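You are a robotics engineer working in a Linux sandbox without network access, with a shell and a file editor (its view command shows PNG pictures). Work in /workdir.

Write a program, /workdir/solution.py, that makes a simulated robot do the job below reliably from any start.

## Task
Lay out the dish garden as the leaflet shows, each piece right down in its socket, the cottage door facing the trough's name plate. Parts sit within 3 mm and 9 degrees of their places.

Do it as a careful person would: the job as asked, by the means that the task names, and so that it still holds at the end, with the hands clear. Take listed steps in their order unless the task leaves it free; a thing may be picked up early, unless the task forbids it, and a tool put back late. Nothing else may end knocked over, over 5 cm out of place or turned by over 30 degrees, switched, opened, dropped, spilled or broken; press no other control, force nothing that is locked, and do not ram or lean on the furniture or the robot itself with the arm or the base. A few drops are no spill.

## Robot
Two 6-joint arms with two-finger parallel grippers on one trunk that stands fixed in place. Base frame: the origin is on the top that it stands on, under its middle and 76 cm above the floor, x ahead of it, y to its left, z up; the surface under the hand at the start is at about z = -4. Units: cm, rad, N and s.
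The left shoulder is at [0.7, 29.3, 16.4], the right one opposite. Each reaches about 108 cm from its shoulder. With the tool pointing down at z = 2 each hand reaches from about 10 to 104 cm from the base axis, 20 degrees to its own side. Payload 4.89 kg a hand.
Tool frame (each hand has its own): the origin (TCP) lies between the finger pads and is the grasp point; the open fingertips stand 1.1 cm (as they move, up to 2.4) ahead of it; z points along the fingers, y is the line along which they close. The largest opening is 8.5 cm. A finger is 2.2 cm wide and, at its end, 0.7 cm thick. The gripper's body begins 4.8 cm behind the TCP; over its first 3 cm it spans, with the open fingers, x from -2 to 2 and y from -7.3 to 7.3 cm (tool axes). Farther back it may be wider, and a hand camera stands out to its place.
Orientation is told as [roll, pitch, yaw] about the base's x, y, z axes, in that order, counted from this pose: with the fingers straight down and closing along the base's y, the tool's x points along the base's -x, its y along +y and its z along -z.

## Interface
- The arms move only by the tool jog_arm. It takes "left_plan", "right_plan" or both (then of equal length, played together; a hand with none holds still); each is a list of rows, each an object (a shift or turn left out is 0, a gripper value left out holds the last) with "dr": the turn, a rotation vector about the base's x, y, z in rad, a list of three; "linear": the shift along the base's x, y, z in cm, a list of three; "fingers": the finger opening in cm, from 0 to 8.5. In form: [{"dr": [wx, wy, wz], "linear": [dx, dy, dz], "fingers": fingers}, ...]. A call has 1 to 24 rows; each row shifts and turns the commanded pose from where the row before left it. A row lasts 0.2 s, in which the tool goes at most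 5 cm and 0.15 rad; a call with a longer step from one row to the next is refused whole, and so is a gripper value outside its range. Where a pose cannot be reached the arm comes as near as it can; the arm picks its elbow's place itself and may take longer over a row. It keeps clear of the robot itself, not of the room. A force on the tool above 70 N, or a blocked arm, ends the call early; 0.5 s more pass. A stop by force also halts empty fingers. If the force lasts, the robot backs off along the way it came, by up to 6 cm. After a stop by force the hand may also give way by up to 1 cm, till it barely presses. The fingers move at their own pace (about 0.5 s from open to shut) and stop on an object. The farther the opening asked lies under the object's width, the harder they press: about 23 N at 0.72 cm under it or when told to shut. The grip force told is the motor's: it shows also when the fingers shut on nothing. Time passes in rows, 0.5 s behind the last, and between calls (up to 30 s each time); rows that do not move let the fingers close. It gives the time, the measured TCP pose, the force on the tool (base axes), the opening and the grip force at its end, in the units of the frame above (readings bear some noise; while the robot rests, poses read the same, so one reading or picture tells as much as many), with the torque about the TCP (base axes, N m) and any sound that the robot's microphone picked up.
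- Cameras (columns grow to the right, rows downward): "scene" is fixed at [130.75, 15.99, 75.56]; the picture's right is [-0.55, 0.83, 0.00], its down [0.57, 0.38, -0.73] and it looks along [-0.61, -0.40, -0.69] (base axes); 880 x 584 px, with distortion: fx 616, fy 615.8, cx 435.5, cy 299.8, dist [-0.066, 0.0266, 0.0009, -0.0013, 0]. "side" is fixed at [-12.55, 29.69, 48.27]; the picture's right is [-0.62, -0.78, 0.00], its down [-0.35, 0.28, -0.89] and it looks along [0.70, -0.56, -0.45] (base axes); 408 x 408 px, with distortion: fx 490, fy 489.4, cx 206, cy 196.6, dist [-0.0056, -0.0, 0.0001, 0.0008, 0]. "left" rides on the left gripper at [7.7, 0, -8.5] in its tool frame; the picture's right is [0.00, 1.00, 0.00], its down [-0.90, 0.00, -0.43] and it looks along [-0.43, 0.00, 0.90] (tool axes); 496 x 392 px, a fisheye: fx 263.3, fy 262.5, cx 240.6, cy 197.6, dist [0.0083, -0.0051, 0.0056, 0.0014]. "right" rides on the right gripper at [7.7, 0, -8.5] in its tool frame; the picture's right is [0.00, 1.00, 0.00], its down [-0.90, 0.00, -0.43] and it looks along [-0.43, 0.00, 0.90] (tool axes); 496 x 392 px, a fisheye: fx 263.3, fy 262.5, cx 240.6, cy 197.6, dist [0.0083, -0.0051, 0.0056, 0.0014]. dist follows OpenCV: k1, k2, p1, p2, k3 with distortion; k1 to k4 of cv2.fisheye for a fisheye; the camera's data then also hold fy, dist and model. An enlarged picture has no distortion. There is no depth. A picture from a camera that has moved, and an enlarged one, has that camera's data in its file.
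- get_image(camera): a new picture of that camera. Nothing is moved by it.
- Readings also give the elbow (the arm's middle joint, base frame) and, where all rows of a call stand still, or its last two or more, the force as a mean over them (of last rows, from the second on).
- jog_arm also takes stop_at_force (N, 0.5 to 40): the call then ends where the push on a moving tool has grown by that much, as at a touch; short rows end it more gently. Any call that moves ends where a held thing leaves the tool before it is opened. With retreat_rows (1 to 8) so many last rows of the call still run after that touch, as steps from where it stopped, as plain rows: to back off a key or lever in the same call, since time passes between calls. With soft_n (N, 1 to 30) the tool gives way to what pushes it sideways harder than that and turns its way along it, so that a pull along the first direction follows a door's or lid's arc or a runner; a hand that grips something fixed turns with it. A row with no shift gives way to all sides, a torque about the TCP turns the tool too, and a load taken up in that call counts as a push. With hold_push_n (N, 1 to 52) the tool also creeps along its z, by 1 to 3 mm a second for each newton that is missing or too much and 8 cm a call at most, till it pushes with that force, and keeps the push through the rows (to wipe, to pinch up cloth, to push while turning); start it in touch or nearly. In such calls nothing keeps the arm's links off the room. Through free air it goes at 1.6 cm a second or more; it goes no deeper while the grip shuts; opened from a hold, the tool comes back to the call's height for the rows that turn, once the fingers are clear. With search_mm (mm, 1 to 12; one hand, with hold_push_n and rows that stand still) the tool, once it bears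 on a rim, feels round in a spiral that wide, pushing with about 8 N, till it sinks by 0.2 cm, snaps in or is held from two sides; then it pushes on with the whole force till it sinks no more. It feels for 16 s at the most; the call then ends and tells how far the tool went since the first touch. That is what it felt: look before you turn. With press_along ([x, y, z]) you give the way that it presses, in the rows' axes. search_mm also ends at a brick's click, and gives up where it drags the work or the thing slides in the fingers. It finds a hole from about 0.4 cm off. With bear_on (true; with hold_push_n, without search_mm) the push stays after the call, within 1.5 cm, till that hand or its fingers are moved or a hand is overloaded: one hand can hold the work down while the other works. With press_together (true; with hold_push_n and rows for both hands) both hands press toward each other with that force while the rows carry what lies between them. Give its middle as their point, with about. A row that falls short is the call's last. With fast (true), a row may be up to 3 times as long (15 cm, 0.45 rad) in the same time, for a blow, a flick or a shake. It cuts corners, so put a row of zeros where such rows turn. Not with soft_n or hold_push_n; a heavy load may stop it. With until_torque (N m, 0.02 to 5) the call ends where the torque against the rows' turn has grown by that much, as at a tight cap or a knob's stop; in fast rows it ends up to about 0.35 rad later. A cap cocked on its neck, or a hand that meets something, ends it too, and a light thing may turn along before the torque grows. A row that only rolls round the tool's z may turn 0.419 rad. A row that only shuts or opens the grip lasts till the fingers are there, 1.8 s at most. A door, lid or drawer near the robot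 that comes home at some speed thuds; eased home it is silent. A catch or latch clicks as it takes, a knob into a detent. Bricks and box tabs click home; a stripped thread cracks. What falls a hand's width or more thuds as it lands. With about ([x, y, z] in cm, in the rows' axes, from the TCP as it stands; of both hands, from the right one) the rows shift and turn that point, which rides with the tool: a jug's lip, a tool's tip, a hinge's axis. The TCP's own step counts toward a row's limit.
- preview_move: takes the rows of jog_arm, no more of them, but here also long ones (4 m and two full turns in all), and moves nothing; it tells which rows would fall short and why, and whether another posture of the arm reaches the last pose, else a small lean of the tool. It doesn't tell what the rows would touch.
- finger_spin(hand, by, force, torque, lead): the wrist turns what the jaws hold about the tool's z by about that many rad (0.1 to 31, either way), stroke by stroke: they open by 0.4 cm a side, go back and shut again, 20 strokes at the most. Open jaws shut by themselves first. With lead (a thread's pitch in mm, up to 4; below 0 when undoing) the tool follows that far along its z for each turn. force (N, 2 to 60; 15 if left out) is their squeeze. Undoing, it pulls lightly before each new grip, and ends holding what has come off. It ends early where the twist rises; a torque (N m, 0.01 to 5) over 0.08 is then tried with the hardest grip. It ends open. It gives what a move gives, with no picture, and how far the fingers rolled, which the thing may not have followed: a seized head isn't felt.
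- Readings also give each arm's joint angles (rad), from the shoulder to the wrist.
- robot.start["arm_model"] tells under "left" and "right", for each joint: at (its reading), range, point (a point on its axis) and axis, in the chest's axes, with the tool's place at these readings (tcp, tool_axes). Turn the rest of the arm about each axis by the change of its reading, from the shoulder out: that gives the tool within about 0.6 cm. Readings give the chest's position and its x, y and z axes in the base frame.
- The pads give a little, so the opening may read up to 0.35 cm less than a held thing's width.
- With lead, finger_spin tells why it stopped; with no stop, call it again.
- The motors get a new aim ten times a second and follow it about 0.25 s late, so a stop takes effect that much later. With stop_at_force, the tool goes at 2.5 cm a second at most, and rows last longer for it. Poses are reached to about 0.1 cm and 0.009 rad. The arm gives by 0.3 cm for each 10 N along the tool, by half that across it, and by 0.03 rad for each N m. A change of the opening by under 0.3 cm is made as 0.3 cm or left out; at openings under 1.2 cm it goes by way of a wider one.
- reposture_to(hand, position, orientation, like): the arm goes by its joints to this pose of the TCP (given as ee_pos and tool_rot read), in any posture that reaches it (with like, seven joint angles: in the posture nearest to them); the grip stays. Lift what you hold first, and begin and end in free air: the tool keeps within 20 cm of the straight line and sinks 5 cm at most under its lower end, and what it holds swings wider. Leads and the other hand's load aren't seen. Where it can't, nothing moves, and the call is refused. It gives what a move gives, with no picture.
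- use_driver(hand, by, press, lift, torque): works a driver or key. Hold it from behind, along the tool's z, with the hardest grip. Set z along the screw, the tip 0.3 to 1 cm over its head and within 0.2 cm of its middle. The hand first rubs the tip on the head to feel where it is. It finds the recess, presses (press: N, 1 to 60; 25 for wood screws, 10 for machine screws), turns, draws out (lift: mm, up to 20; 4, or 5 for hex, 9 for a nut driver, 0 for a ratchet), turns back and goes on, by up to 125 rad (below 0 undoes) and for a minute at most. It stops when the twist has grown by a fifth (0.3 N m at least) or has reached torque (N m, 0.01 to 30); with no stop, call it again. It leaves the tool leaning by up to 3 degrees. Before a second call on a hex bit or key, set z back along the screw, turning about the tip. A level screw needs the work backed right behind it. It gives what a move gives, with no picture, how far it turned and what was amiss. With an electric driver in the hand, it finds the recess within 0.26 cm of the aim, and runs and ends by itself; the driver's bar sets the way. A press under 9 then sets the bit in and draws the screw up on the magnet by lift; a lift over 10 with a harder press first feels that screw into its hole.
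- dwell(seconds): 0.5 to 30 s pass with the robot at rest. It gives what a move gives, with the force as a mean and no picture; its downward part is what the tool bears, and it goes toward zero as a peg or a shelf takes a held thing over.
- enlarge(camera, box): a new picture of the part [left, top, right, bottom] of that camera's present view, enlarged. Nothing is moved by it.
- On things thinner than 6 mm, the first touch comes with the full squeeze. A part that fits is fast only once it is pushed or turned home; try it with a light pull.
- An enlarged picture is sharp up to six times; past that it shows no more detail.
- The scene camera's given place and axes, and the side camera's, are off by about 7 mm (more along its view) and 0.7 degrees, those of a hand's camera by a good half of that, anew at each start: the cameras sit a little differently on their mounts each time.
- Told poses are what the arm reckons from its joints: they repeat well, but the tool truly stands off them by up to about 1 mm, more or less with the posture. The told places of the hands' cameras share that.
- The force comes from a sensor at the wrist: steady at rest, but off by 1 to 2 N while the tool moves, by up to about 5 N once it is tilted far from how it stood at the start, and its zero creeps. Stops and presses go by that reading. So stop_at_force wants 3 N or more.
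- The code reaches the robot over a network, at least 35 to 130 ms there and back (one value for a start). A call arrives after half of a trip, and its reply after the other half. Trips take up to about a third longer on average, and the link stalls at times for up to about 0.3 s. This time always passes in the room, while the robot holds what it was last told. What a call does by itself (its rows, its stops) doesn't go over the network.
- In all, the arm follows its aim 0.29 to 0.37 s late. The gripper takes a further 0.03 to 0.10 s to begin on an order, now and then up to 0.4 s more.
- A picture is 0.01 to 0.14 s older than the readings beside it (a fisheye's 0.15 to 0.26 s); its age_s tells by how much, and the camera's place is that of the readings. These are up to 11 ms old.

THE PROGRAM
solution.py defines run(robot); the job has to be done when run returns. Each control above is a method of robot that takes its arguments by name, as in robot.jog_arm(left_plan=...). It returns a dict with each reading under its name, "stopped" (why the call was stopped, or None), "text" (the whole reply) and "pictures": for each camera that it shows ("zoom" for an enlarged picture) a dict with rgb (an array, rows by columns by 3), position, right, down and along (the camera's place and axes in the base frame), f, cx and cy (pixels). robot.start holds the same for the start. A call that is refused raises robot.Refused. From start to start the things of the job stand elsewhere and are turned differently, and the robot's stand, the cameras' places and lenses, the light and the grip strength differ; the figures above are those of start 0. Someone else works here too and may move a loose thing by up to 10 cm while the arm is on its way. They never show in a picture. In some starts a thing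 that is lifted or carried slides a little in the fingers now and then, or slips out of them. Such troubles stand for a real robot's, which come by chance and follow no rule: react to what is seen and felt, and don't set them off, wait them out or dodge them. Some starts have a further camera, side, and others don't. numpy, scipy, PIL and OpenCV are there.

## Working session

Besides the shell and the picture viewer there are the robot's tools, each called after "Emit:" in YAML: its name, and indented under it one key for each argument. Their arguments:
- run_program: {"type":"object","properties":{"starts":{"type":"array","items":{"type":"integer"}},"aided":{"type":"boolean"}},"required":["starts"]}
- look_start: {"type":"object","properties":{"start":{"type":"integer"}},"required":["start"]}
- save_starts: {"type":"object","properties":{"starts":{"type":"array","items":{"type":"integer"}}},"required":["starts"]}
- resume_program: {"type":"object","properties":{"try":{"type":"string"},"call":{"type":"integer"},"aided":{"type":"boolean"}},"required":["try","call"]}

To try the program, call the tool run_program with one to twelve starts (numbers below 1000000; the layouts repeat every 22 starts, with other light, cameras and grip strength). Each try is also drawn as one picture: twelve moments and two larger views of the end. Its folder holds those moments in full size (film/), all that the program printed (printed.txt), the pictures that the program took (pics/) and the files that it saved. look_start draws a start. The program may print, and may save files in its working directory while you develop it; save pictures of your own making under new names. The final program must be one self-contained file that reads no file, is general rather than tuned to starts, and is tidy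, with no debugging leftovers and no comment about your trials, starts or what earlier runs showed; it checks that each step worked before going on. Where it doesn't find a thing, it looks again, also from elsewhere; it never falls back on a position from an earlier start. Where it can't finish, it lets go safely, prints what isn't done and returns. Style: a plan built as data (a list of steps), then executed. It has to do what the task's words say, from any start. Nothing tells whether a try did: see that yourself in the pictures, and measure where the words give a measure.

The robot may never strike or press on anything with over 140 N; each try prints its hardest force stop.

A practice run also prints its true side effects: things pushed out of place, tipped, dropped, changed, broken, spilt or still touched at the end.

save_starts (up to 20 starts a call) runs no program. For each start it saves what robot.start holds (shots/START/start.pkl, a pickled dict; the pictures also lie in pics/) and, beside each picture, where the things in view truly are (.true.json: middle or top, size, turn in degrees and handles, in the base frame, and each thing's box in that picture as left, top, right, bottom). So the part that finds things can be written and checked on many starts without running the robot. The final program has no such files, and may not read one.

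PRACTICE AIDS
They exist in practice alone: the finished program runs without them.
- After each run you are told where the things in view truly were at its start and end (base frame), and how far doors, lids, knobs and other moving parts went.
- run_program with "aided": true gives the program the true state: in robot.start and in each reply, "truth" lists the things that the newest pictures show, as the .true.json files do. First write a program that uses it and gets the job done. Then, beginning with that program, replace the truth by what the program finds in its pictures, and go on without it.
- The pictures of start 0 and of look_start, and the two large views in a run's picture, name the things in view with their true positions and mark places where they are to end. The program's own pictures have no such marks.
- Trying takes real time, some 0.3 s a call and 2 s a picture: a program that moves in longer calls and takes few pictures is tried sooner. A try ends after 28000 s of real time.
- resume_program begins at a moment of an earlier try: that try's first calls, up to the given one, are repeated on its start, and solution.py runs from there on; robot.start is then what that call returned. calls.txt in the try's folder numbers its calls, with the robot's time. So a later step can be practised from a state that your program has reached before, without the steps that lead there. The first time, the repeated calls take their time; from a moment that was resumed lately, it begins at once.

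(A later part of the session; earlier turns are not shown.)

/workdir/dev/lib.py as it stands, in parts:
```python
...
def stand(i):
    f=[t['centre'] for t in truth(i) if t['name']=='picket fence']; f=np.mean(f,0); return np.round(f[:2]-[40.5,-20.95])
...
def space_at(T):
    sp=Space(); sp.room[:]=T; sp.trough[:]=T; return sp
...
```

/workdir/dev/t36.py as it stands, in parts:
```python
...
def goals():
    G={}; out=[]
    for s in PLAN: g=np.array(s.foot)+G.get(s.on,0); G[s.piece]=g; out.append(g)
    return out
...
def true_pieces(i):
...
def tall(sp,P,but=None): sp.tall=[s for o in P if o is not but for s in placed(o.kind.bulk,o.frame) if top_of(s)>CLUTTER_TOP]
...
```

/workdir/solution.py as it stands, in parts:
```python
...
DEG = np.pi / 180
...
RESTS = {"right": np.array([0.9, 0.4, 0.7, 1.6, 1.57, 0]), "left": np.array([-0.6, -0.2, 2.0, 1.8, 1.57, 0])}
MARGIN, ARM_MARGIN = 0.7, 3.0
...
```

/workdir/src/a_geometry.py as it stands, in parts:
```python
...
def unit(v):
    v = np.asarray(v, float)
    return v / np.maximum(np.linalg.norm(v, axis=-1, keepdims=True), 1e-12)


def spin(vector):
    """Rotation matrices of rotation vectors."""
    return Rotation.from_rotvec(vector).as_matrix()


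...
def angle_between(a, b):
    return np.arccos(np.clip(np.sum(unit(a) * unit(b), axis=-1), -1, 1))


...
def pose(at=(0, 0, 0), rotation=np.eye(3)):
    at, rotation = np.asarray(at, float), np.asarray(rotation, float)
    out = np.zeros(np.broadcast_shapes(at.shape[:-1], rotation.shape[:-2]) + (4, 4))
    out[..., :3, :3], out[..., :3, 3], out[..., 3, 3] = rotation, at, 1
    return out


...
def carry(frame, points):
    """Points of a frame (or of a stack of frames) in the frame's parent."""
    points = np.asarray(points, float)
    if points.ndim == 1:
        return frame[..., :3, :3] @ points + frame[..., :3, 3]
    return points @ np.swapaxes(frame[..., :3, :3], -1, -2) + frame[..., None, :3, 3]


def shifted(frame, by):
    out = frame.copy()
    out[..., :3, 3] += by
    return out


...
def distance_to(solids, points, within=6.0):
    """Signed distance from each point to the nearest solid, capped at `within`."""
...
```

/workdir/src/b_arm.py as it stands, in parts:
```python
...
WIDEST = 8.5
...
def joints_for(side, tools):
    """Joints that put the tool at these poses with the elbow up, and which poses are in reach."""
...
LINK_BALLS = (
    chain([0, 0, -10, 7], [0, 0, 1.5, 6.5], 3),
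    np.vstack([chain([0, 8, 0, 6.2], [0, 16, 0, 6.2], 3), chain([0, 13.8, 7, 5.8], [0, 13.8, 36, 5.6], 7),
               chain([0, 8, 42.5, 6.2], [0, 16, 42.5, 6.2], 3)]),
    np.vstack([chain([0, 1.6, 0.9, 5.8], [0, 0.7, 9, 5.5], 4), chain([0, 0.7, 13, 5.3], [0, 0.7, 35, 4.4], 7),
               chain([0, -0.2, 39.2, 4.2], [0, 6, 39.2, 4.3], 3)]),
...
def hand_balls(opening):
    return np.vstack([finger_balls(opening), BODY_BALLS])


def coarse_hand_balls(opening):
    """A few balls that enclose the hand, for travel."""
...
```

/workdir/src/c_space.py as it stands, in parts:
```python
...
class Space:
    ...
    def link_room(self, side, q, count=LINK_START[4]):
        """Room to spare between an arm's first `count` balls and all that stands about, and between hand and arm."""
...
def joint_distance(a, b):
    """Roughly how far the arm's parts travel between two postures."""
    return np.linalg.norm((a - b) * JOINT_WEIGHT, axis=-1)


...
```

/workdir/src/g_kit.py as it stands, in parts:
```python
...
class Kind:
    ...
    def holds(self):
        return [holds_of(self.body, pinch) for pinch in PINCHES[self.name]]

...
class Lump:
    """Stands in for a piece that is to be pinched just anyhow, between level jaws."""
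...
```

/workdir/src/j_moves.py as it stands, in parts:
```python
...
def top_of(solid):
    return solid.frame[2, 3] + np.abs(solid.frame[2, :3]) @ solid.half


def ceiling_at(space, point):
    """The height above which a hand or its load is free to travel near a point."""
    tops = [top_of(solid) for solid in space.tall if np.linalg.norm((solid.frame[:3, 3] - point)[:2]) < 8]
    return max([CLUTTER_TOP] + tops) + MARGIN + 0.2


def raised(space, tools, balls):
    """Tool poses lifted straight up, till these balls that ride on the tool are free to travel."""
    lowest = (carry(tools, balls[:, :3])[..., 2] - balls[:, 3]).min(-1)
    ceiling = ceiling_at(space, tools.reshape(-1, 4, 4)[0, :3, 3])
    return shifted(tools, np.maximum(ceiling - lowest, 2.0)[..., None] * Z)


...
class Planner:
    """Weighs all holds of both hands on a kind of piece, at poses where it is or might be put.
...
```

```bash
cd /workdir && cat dev/tail.py dev/lib.py build.py dev/ed.py dev/show.sh dev/stack.py dev/t36.py dev/t37.py
```

```text
# ---- development logging
import time as _time, pickle as _pickle, traceback as _tb, os as _os
np.set_printoptions(precision=2, suppress=True, linewidth=200)
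_S = dict(out=None, rig=None, truth={}, n=0, t0=_time.time())
_TN = {'plug echeveria': 'echeveria', 'plug nerve plant': 'nerve plant', 'plug fern': 'fern', 'cottage chimney': 'chimney', 'straw beehive': 'beehive', 'garden bridge': 'bridge', 'wishing well': 'well', 'picket fence': 'fence', 'lantern firebox': 'firebox', 'garden toadstool': 'toadstool'}


def _truth_of(piece, frame):
    c = [t for t in _S['truth'].get('things', []) if _TN.get(t['name'], t['name']) == piece.kind.name or t['name'] == 'garden toadstool' and 'toad' in piece.kind.name]
    if not c or frame is None:
        return ''
    t = min(c, key=lambda t: np.linalg.norm(t['centre'] - carry(frame, piece.kind.shape.middle)))
    return f"| TRUE err {carry(frame, [0, 0, t['size'][2] / 2]) - t['centre']} tilt {t['tilt']} yaw {t['yaw']} foot {t['foot_top_z'][0]}"


def _save(tag, views, shape, frame, extra):
    name = f"n{_S['n']:03d}_{tag}"
    ims = []
    for k, v in enumerate(views):
        im = v.rgb[..., ::-1].copy()
        for sh, fr, vv, col in [(shape, frame, v, (0, 255, 0))] + ([(*extra, (255, 0, 255))] if extra and k == 0 else []):
            if fr is not None:
                for p in visible_edges(sh, fr, vv, 0.15).pixels:
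                    cv2.circle(im, tuple(np.round(p * 8).astype(int)), 7, col, -1, cv2.LINE_AA, 3)
        ims.append(cv2.resize(im, (int(im.shape[1] * 440 / im.shape[0]), 440), interpolation=cv2.INTER_AREA))
    if ims:
        cv2.imwrite(name + '.jpg', np.hstack(ims))
    _pickle.dump(dict(frame=frame, trough=_S['rig'].space.trough, state={k: v for k, v in _S['rig'].reading.items() if k not in ('pictures', 'text', 'truth')},
                      pieces=[(p.kind.name, p.frame, p.seated) for p in _S['g'].pieces], truth=_S['truth'],
                      views=[dict(cam=v.camera.name, mount=v.camera.mount, cast=v.camera.cast, told=v.told, focal=v.focal, centre=v.centre,
                                  png=cv2.imencode('.jpg', v.rgb, [1, 95])[1], state=_S.get(id(v.rgb))) for v in views]), open(name + '.pkl', 'wb'))


def note(*args, views=None, extra=None):
    out, piece, frame = [], None, None
    o = _S['rig'].space.trough[:3, 3]
    for a in args:
        if isinstance(a, Piece):
            piece = a
            out.append(a.kind.name)
        elif isinstance(a, Finding):
            frame = a.frame
            out.append(f"q {a.quality:.2f}" + (f" foot {frame[:3, 3] - o} tilt {tilt_of(frame) / DEG:.1f} yaw {yaw_of(frame) / DEG:.0f} {'S' if a.standing else ''}" if frame is not None else ''))
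        elif isinstance(a, Move):
            out.append(f"{a.side} {a.purpose} w{a.pinch.width:.2f} cost {a.cost:.1f} tilts {angle_between(a.take[:3, 2], -Z) / DEG:.0f}/{angle_between(a.put[:3, 2], -Z) / DEG:.0f} cam {'up' if a.put[2, 0] > 0 else 'low'} tip-foot {carry(inv(piece.frame) @ a.take, [0, 0, fingertip(a.pinch.width)])}")
        else:
            out.append(f"{a:.2f}" if isinstance(a, float) else str(a))
    _S['n'] += 1
    print(f"{_S['n']:3d} t{_S['rig'].reading['clock']:.0f} c{_S['calls']}", *out, _truth_of(piece, frame) if piece else '', file=_S['out'], flush=True)
    if views:
        _save(args[0], views, piece.kind.shape, frame, extra)


class _Spy:
    def __init__(self, robot):
        self._robot = robot

    def __getattr__(self, name):
        thing = getattr(self._robot, name)
        if name in ('start', 'Refused'):
            return thing

        def call(**k):
            _S['calls'] += 1
            r = thing(**k)
            if r.get('truth') and name == 'enlarge':
                t = r['truth']
                _S['truth'] = t if isinstance(t, dict) else dict(things=t)
            if name == 'enlarge':
                r['pictures']['zoom']['rgb'] = np.ascontiguousarray(r['pictures']['zoom']['rgb'])
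                _S[id(r['pictures']['zoom']['rgb'])] = {k: v for k, v in _S['rig'].reading.items() if k.endswith(('pos', 'rot', 'opening', 'angles'))}
            odd = {k: v for k, v in r.items() if 'leant' in k or 'out of reach' in k or 'sound' in k}
            if name != 'enlarge' and (r.get('stopped') and 'stop_at_force' not in k or odd):
                print('   !', _S['calls'], r.get('stopped'), odd, file=_S['out'], flush=True)
            return r
        return call


_run, _init = run, Gardener.__init__


def _spy_init(self, robot):
    _init(self, robot)
    _S.update(rig=self.rig, g=self)


Gardener.__init__ = _spy_init


def run(robot):
    _S.update(out=open('out.txt', 'w'), calls=0)
    try:
        _run(_Spy(robot))
    except Exception:
        print(_tb.format_exc(), file=_S['out'], flush=True)
        print('CRASH', _tb.format_exc()[-300:])
    note('end', 'cpu', _time.process_time(), 'real', _time.time() - _S['t0'], [p.kind.name for p in _S['g'].pieces if not p.seated])
import glob,os,sys
os.environ.setdefault('OPENBLAS_NUM_THREADS','1')
for _f in sorted(glob.glob('/workdir/src/[a-z]_*.py')): exec(compile(open(_f).read(),_f,'exec'))
import pickle,json,time
sys.path.insert(0,'/workdir/dev')
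from mont import mont
np.set_printoptions(precision=2,suppress=True,linewidth=160)
def start(i): return pickle.load(open(f'/workdir/shots/{i}/start.pkl','rb'))
def truth(i):
    T={}
    for f in glob.glob(f'/workdir/shots/{i}/pics/000_*.true.json'):
        for th in json.load(open(f))['things']: T[(th['name'],tuple(th['centre']))]=th
    return list(T.values())
def stand(i):
    f=[t['centre'] for t in truth(i) if t['name']=='picket fence']; f=np.mean(f,0); return np.round(f[:2]-[40.5,-20.95])
def logs(runs=(0,17,3,21,14,5),tag='012'):
    out=[]
    for i in runs:
        for e in pickle.load(open(f'/workdir/runs/{tag}_start{i}/log.pkl','rb')): e['start']=i; out.append(e)
    return out
def draw(view,items,scale=1,reach=None):
    im=cv2.resize(view.rgb[...,::-1],None,fx=scale,fy=scale,interpolation=cv2.INTER_AREA if scale<1 else cv2.INTER_CUBIC).copy()
    for sh,fr in items:
        e=visible_edges(sh,fr,view,0.08)
        for p in e.pixels: cv2.circle(im,tuple(np.round(((p+.5)*scale-.5)*8).astype(int)),6,(0,255,0),-1,cv2.LINE_AA,3)
    return im
TNAME={'plug echeveria':'echeveria','plug nerve plant':'nerve plant','plug fern':'fern','cottage':'cottage','cottage roof':'cottage roof','cottage chimney':'chimney','straw beehive':'beehive','garden bridge':'bridge','wishing well':'well','red':'red toadstool','yellow':'yellow toadstool','picket fence':'fence','lantern post':'lantern post','lantern firebox':'firebox','lantern roof':'lantern roof'}

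O=np.array([79.8,-19.275,0])
def undist(cam,p,zoom=1):
    K=np.array([[p['f'],0,p['cx']-.5],[0,p.get('fy',p['f']),p['cy']-.5],[0,0,1]]); K2=K.copy(); K2[1,1]=K[0,0]
    im=cv2.undistort(np.ascontiguousarray(p['rgb']),K,np.array(p['dist'],float),None,K2); q=dict(p); q['rgb']=im; return View.of(cam,q)
def blockers_of(state,cam):
    out=[]
    for h in SIDES:
        T=pose(state[h+'_ee_pos'],Rotation.from_euler('xyz',state[h+'_tool_rot']).as_matrix()@TOOL_DOWN)
        out+=arm_blockers(h,np.delete(state[h+'_joint angles'],2),T,state[h+'_opening'],h==cam)
    return out
def kname(t): return TNAME.get(t['name'],'toadstool')
def new_pieces(): return [Piece(k) for k in KINDS.values()]+[Piece(KINDS['fence'])]
def compare(p,T):
    """error of piece against the truth list"""
    if p.frame is None: return None
    c=[t for t in T if kname(t)==p.kind.name or (kname(t)=='toadstool' and 'toadstool' in p.kind.name)]
    t=min(c,key=lambda t:np.linalg.norm(t['centre']-p.middle)); mid=carry(p.frame,[0,0,t['size'][2]/2])
    dy=(yaw_of(p.frame)/DEG-t['yaw']-180); per=360/max(p.kind.repeats,1); dy=(dy+per/2)%per-per/2 if p.kind.repeats and t['tilt']<30 else 0
    return mid-t['centre'],tilt_of(p.frame)/DEG,t['tilt'],dy
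def logviews(i,cal):
    T,c=cal[i]; cams={n:Camera(n,*c[n]) for n in c}; L=logs([i])
    for e in L: e['view']=View.of(cams[e['cam']],e['pic'],blockers_of(e['state'],e['cam'])+[(TRAY_SHAPE,T),(SCREENS,T)])
    return T,L
def note(*a,**k): pass
def space_at(T):
    sp=Space(); sp.room[:]=T; sp.trough[:]=T; return sp
def load_note(run,n):
    d=pickle.load(open(glob.glob(f'/workdir/runs/{run}/n{n:03d}_*.pkl')[0],'rb')); T=d['trough']; vs=[]
    for v in d['views']:
        cam=Camera(v['cam'],v['mount'],v['cast'])
        vs.append(View(cam,cv2.imdecode(v['png'],1),v['told'],v['focal'],v['centre'],blockers_of(v['state'],v['cam'])+[(TRAY_SHAPE,T),(SCREENS,d.get('room',T))],v.get('slack',.2 if v['cam']=='scene' else .06)))
    d['vs']=vs; d['space']=space_at(T); d['space'].room[:]=d.get('room',T); return d
def pic_view(run,n,cam,blockers):
    p=json.load(open(f'/workdir/runs/{run}/pics/{n:03d}_zoom.json')); p['rgb']=cv2.imread(f'/workdir/runs/{run}/pics/{n:03d}_zoom.png')[...,::-1]
    return View.of(cam,p,blockers)
def true_err(kind,frame,T):
    c=[t for t in T if kname(t)==kind.name or (kname(t)=='toadstool' and 'toadstool' in kind.name and 'toad' in t['name'])]
    if not c or frame is None: return None
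    t=min(c,key=lambda t:np.linalg.norm(t['centre']-carry(frame,kind.shape.middle)))
    return carry(frame,[0,0,t['size'][2]/2])-t['centre'],round(tilt_of(frame)/DEG,1),t['tilt']
import glob,sys,re
src='\n\n'.join(open(f).read() for f in sorted(glob.glob('/workdir/src/[a-z]_*.py')))
if 'final' in sys.argv: src=''.join(l for l in src.splitlines(True) if '#DBG' not in l)
else: src+=open('/workdir/dev/tail.py').read()
open('/workdir/solution.py','w').write(src); compile(src,'solution.py','exec'); print(len(src.splitlines()),'lines')
def sub(f,a,b,n=1):
    f='/workdir/'+(f if '/' in f else 'src/'+f)
    s=open(f).read(); assert s.count(a)>=1,(f,a); assert n==0 or s.count(a)==n,(f,a,s.count(a)); open(f,'w').write(s.replace(a,b))
#!/bin/bash
grep -E '^ *[0-9]+ t|^   !|Trace|Error|File' $1/out.txt | sed -e 's/stopped in row \([0-9]*\) (\(left\|right\) hand): the force on the tool changed.*/F\1/' -e 's/| TRUE err/|/' -e 's/  */ /g' -e 's/; the commanded pose.*//' | cut -c1-${2:-200}
import sys,cv2,numpy as np,glob
out,run=sys.argv[1:3]
ims=[]
for n in sys.argv[3:]:
    f=glob.glob(f'/workdir/runs/{run}/n{int(n):03d}_*.jpg')[0]
    im=cv2.imread(f); cv2.putText(im,f.split('/')[-1][:-4],(5,20),0,0.6,(255,255,255),2); ims.append(im)
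w=max(i.shape[1] for i in ims)
im=np.vstack([np.pad(i,((0,0),(0,w-i.shape[1]),(0,0))) for i in ims])
s=min(1,1500/max(im.shape[:2]))
cv2.imwrite('/workdir/v/'+out,cv2.resize(im,None,fx=s,fy=s,interpolation=cv2.INTER_AREA))
exec(open('/workdir/dev/lib.py').read())
def goals():
    G={}; out=[]
    for s in PLAN: g=np.array(s.foot)+G.get(s.on,0); G[s.piece]=g; out.append(g)
    return out
rng=np.random.default_rng(0)
def skin(k):
    E=k.body.corners[k.body.ends]; return (E[:,None,0]+np.linspace(0,1,9)[:,None]*(E[:,None,1]-E[:,None,0])).reshape(-1,3)
def true_pieces(i):
    T=truth(i); T=T if len([t for t in T if 'leaflet' not in t['name']])==16 else T+truth(i+22); T=[t for t in T if 'leaflet' not in t['name']]; out=[]; used=[]
    tr=pose(O+[*stand(i),0]); G=placed([TABLE]+TRAY,tr)
    for s in PLAN:
        name=s.piece
        t=next(t for t in T if (kname(t)==name or kname(t)=='toadstool' and 'toad' in name and 'toad' in t['name']) and not any(t is u for u in used)); used.append(t)
        k=KINDS[name]; R=spin((t['yaw']+180)*DEG*Z); f=pose(t['centre']-R@[0,0,t['size'][2]/2],R)
        if t['tilt']>3:
            c=[]
            for h in rng.permutation(np.arange(0,360,15))*DEG:
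                for s_ in ([0] if not k.repeats else np.arange(0,360,15)*DEG):
                    R=spin(h*Z)@spin(t['tilt']*DEG*Y)@spin(s_*Z)
                    if k.repeats and t['tilt']<60 and abs((yaw_of(pose(rotation=R))/DEG-t['yaw'])%180-90)<80: continue
                    f=pose(t['centre']-R@[0,0,t['size'][2]/2],R); d=distance_to(G,carry(f,skin(k))).min(); c.append((round(abs(d)/.15),len(c),f))
            f=min(c,key=lambda e:e[:2])[2]
        out.append(Piece(k,s,f,t['tilt']<=3))
    return out
def tall(sp,P,but=None): sp.tall=[s for o in P if o is not but for s in placed(o.kind.bulk,o.frame) if top_of(s)>CLUTTER_TOP]
def describe(sp,side,path):
    if not path: return 'NOROUTE'
    q=np.vstack([np.linspace(a,b,20) for a,b in zip(path,path[1:])]); p=tool_at(side,q)[:,:3,3]-sp.room[:3,3]
    return f"n{len(path)} len {np.linalg.norm(np.diff(p,axis=0),axis=1).sum():.0f}/{np.linalg.norm(p[0]-p[-1]):.0f} top {p[:,2].max():.0f}"
def run_layout(i,verbose=False):
    tr=pose(O+[*stand(i),0]); sp=space_at(tr); P=true_pieces(i); t00=time.time()
    sp.postures={k:v.copy() for k,v in RESTS.items()}; cur='right'; stats=[]
    for p,at in zip(P,goals()):
        for hop in range(4):
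            tall(sp,P); t0=time.time(); pl=Planner(sp,p.kind,[o for o in P if o is not p],[]); m=pl.best(p.frame,tr@pose(at)); tp=time.time()-t0
            if not m.side: print(i,'   NONE',p.kind.name,p.middle-tr[:3,3],round(tilt_of(p.frame)/DEG),f'{tp:.0f}s',flush=True); break
            goal=m.put@inv(m.take)@p.frame; staged=m.purpose!='seat'; side=m.side
            bad=''
            if side!=cur:
                if not sp.route(cur,RESTS[cur]): bad+=' NOREST'
                sp.postures[cur]=RESTS[cur].copy(); cur=side
            sp.riding[side]=coarse_hand_balls(m.pinch.span); a=describe(sp,side,sp.route(side,m.postures[0])); sp.postures[side]=m.postures[0]
            tall(sp,P,p); sp.loaded=side; sp.riding[side]=np.vstack([coarse_hand_balls(m.pinch.width),[*carry(inv(m.take),p.middle),p.kind.shape.radius-.6]])
            b=describe(sp,side,sp.route(side,m.postures[2])); sp.loaded=None; sp.riding[side]=coarse_hand_balls(m.pinch.span); sp.postures[side]=m.postures[2]
            room=sp.link_room(side,m.postures).min(); stats.append(b)
            if verbose or m.purpose=='fetch' or bad or 'NO' in a+b or room<0 or m.cost>5.5 or time.time()-t0>6 or int(b.split('len ')[1].split('/')[0])>75:
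                print(f"{i} {p.kind.name:13.13s} {(p.middle-tr[:3,3])[:2].round(0)} t{tilt_of(p.frame)/DEG:.0f} {side[0]} w{m.pinch.width:.1f} c{m.cost:.1f} {angle_between(m.take[:3,2],-Z)/DEG:.0f}/{angle_between(m.put[:3,2],-Z)/DEG:.0f} {'%s %.0f'%(m.purpose,tilt_of(goal)/DEG) if staged else ''} room {room:.1f} {'NOAPPROACH' if 'NO' in a else ''} carry {b}{bad} {tp:.0f}+{time.time()-t0-tp:.0f}s",flush=True)
            p.frame=goal
            if not staged: break
        p.frame=tr@pose(at)
    print(i,f'cpu {time.time()-t00:.0f} detours',sum(not s.startswith('n2') for s in stats),flush=True)
if __name__=='__main__':
    for i in map(int,sys.argv[1:]): run_layout(i)
exec(open('/workdir/dev/t36.py').read().split("if __name__")[0])
for i,name in ((6,'firebox'),(11,'fern'),(19,'firebox')):
    tr=pose(O+[*stand(i),0]); sp=space_at(tr); P=true_pieces(i); sp.postures={k:v.copy() for k,v in RESTS.items()}
    for p,at in zip(P,goals()):
        if p.kind.name==name: break
        p.frame=tr@pose(at)
    A=tool_attitudes(np.arange(-180,180,3)*DEG,np.arange(10,76,2.5)*DEG,np.arange(-90,60,2)*DEG)
    for level in (0.03,0.2,0.4):
      B=A[np.abs(A[:,2,1])<level]
      for bite in (0.3,0.7):
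        mid=carry(p.frame,[0,0,0.9 if name=='firebox' else 1.7])+[0,0,.2]; w=p.kind.holds[0].pinch
        tools=pose(mid-(fingertip(w.width)-bite)*B[:,:,2],B); q,ok=joints_for('right',tools); q2,ok2=joints_for('right',shifted(tools,6*Z)); ok&=ok2
        t=tools[ok]; q=q[ok]; room=sp.link_room('right',q)+MARGIN; hb=np.vstack([hand_balls(w.span),LINK_BALLS[4]])
        keep=room>-.8; t,q,room=t[keep],q[keep],room[keep]
        g=(distance_to(placed([TABLE]+TRAY,tr),carry(t,hb[:,:3]))-hb[:,3]).min(1)
        k=np.minimum(room,3*g).argmax(); z=t[k][:3,2]
        print(i,name,level,bite,ok.sum(),f'room {room[k]:.2f} ground {g[k]:.2f} tilt {np.arccos(-z[2])/DEG:.0f} head {np.arctan2(z[1],z[0])/DEG:.0f} y.z {t[k][2,1]:.2f}',q[k],f'min tilt {angle_between(t[:,:3,2],-Z).min()/DEG:.0f}')
```

View /workdir/start0/pics/000_scene.png

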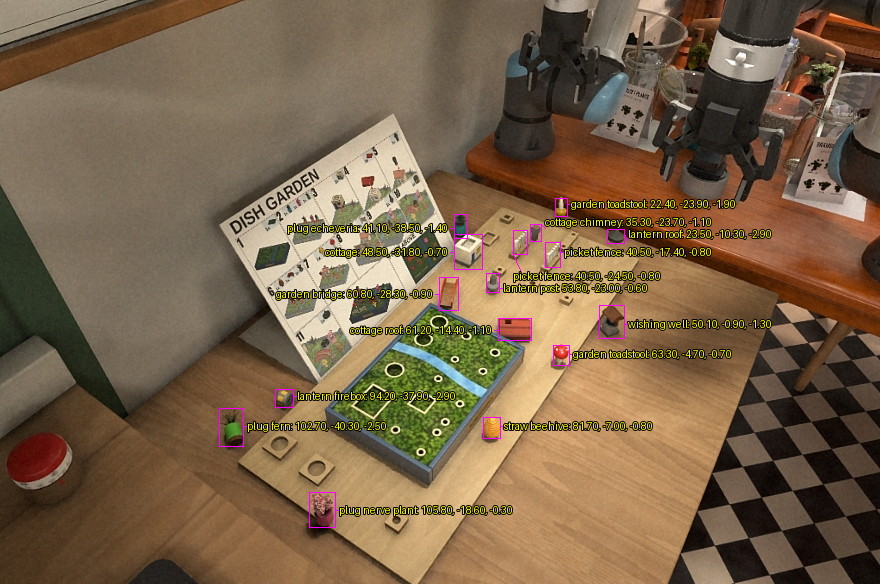

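```bash
cd /workdir && cp -r src snap/src_04 && timeout 300 python dev/t37.py 2>&1 | head -8; cat > dev/t38.py <<'E'
exec(open('/workdir/dev/t36.py').read().split("if __name__")[0])
i,name=6,'firebox'
tr=pose(O+[*stand(i),0]); sp=space_at(tr); P=true_pieces(i); sp.postures={k:v.copy() for k,v in RESTS.items()}
for p,at in zip(P,goals()):
    if p.kind.name==name: break
    p.frame=tr@pose(at)
print(p.frame, [ (o.kind.name,(o.middle-tr[:3,3]).round(1)) for o in P if np.linalg.norm(o.middle-p.middle)<20])
tall(sp,P)
self=Planner(sp,p.kind,[o for o in P if o is not p],[]); frame=p.frame
corners = carry(frame, self.kind.body.corners)
middle = np.array([*carry(frame, self.kind.body.middle)[:2], corners[:, 2].min()])
spread = np.linalg.norm(carry(frame, self.kind.shape.corners)[:, :2] - middle[:2], axis=1).max()
lump = Lump(np.ptp(self.kind.body.corners, axis=0).min(), np.ptp(corners[:, 2]), min(2 * spread + 0.6, WIDEST), 2.5)
h=lump.holds[0]; print(h.pinch,len(h.tools))
pl=Planner(sp,lump,self.others,[])
for turn in np.arange(0,15,2.5):
    fr=pose(middle,spin(turn*DEG*Z))
    tools = (fr @ lump.same @ h.tools[:, None]).reshape(-1, 4, 4); pinch=h.pinch
    high = raised(sp, tools, coarse_hand_balls(pinch.span))
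    clear = ceiling_at(sp, middle) - carry(fr, lump.shape.corners)[:, 2].min()
    high[:, 2, 3] = np.maximum(high[:, 2, 3], tools[:, 2, 3] + clear)
    q,ok=joints_for('right',tools); q2,ok2=joints_for('right',high)
    good=ok&ok2&(angle_between(tools[:,:3,2],-Z)<75*DEG)
    r1=sp.link_room('right',q[good]); r2=sp.link_room('right',q2[good]); hb=np.vstack([hand_balls(pinch.span), LINK_BALLS[4]])
    g=(distance_to(pl.ground,carry(tools[good],hb[:,:3]))-hb[:,3]).min(1); th=(distance_to(pl.things,carry(tools[good],hb[:,:3]))-hb[:,3]).min(1)
    m=(r1>-MARGIN)&(g>.12)
    print(turn,ok.sum(),good.sum(),(r1>-MARGIN).sum(),m.sum(),'high room',r2[m].max() if m.any() else None,'things',th[m].max() if m.any() else None,'jd',joint_distance(q[good][m],q2[good][m]).min() if m.any() else None, 'rise',(high-tools)[good][m][:,2,3].mean() if m.any() else None)
E
python dev/t38.py
```

```text
6 firebox 0.03 0.3 1891 room 0.39 ground 0.18 tilt 42 head -34 y.z 0.02 [0.05 1.57 0.15 2.35 1.99 0.54] min tilt 38
6 firebox 0.03 0.7 1813 room -0.34 ground -0.09 tilt 42 head -32 y.z 0.01 [0.04 1.56 0.18 2.39 1.96 0.49] min tilt 40
6 firebox 0.2 0.3 13390 room 0.39 ground 0.18 tilt 42 head -34 y.z 0.02 [0.05 1.57 0.15 2.35 1.99 0.54] min tilt 38
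6 firebox 0.2 0.7 12830 room -0.34 ground -0.09 tilt 42 head -32 y.z 0.01 [0.04 1.56 0.18 2.39 1.96 0.49] min tilt 40
6 firebox 0.4 0.3 28851 room 0.39 ground 0.18 tilt 42 head -34 y.z 0.02 [0.05 1.57 0.15 2.35 1.99 0.54] min tilt 38
6 firebox 0.4 0.7 27718 room -0.34 ground -0.09 tilt 42 head -32 y.z 0.01 [0.04 1.56 0.18 2.39 1.96 0.49] min tilt 40
Traceback (most recent call last):
  File "/workdir/dev/t37.py", line 16, in <module>
[[ -1.     0.07   0.   109.3 ]
 [ -0.07  -1.     0.   -34.1 ]
 [  0.     0.     1.    -4.  ]
 [  0.     0.     0.     1.  ]] [('firebox', array([ 29.5, -14.8,  -2.8]))]
Pinch(yaw=0, width=np.float64(2.32), half=0, zs=(np.float64(0.8417499999999999), np.float64(1.32275)), span=np.float64(2.92000000000001)) 2202
0.0 2652 2350 0 0 high room None things None jd None rise None
2.5 2601 2294 0 0 high room None things None jd None rise None
5.0 2503 2202 0 0 high room None things None jd None rise None
7.5 2496 2184 0 0 high room None things None jd None rise None
10.0 2565 2253 0 0 high room None things None jd None rise None
12.5 2644 2330 0 0 high room None things None jd None rise None
```

```bash
cd /workdir && cat >> dev/t38.py <<'E'
for turn in np.arange(0,15,2.5):
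    fr=pose(middle,spin(turn*DEG*Z))
    tools = (fr @ lump.same @ h.tools[:, None]).reshape(-1, 4, 4)
    q,ok=joints_for('right',tools); ok&=angle_between(tools[:,:3,2],-Z)<75*DEG
    r1=sp.link_room('right',q[ok]); g=(distance_to(pl.ground,carry(tools[ok],hb[:,:3]))-hb[:,3]).min(1); m=(r1>-MARGIN)&(g>.12)
    print(turn,m.sum(),r1[m].max() if m.any() else None, r1.max())
    if m.any():
        t=tools[ok][m]; hi=raised(sp,t,coarse_hand_balls(pinch.span)); print((hi-t)[:,2,3].mean(), [joints_for('right',shifted(hi,-b*unit(t[:,:3,2]*[1,1,0])))[1].sum() for b in (0,.5,1,2,3)],[sp.link_room('right',joints_for('right',shifted(hi,-b*unit(t[:,:3,2]*[1,1,0])))[0]).max() for b in (0,.5,1,2,3)])
print(sp.tall and max(top_of(s) for s in sp.tall))
E
python dev/t38.py | tail -14
```

```text
Pinch(yaw=0, width=np.float64(2.32), half=0, zs=(np.float64(0.8417499999999999), np.float64(1.32275)), span=np.float64(2.92000000000001)) 2202
0.0 2652 2350 0 0 high room None things None jd None rise None
2.5 2601 2294 0 0 high room None things None jd None rise None
5.0 2503 2202 0 0 high room None things None jd None rise None
7.5 2496 2184 0 0 high room None things None jd None rise None
10.0 2565 2253 0 0 high room None things None jd None rise None
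12.5 2644 2330 0 0 high room None things None jd None rise None
0.0 0 None -0.5736950874328615
2.5 0 None -1.0633856296539308
5.0 0 None -1.4578875541687013
7.5 0 None -1.8857845306396486
10.0 0 None -2.2514990806579593
12.5 0 None -1.5331262111663821
8.5
```

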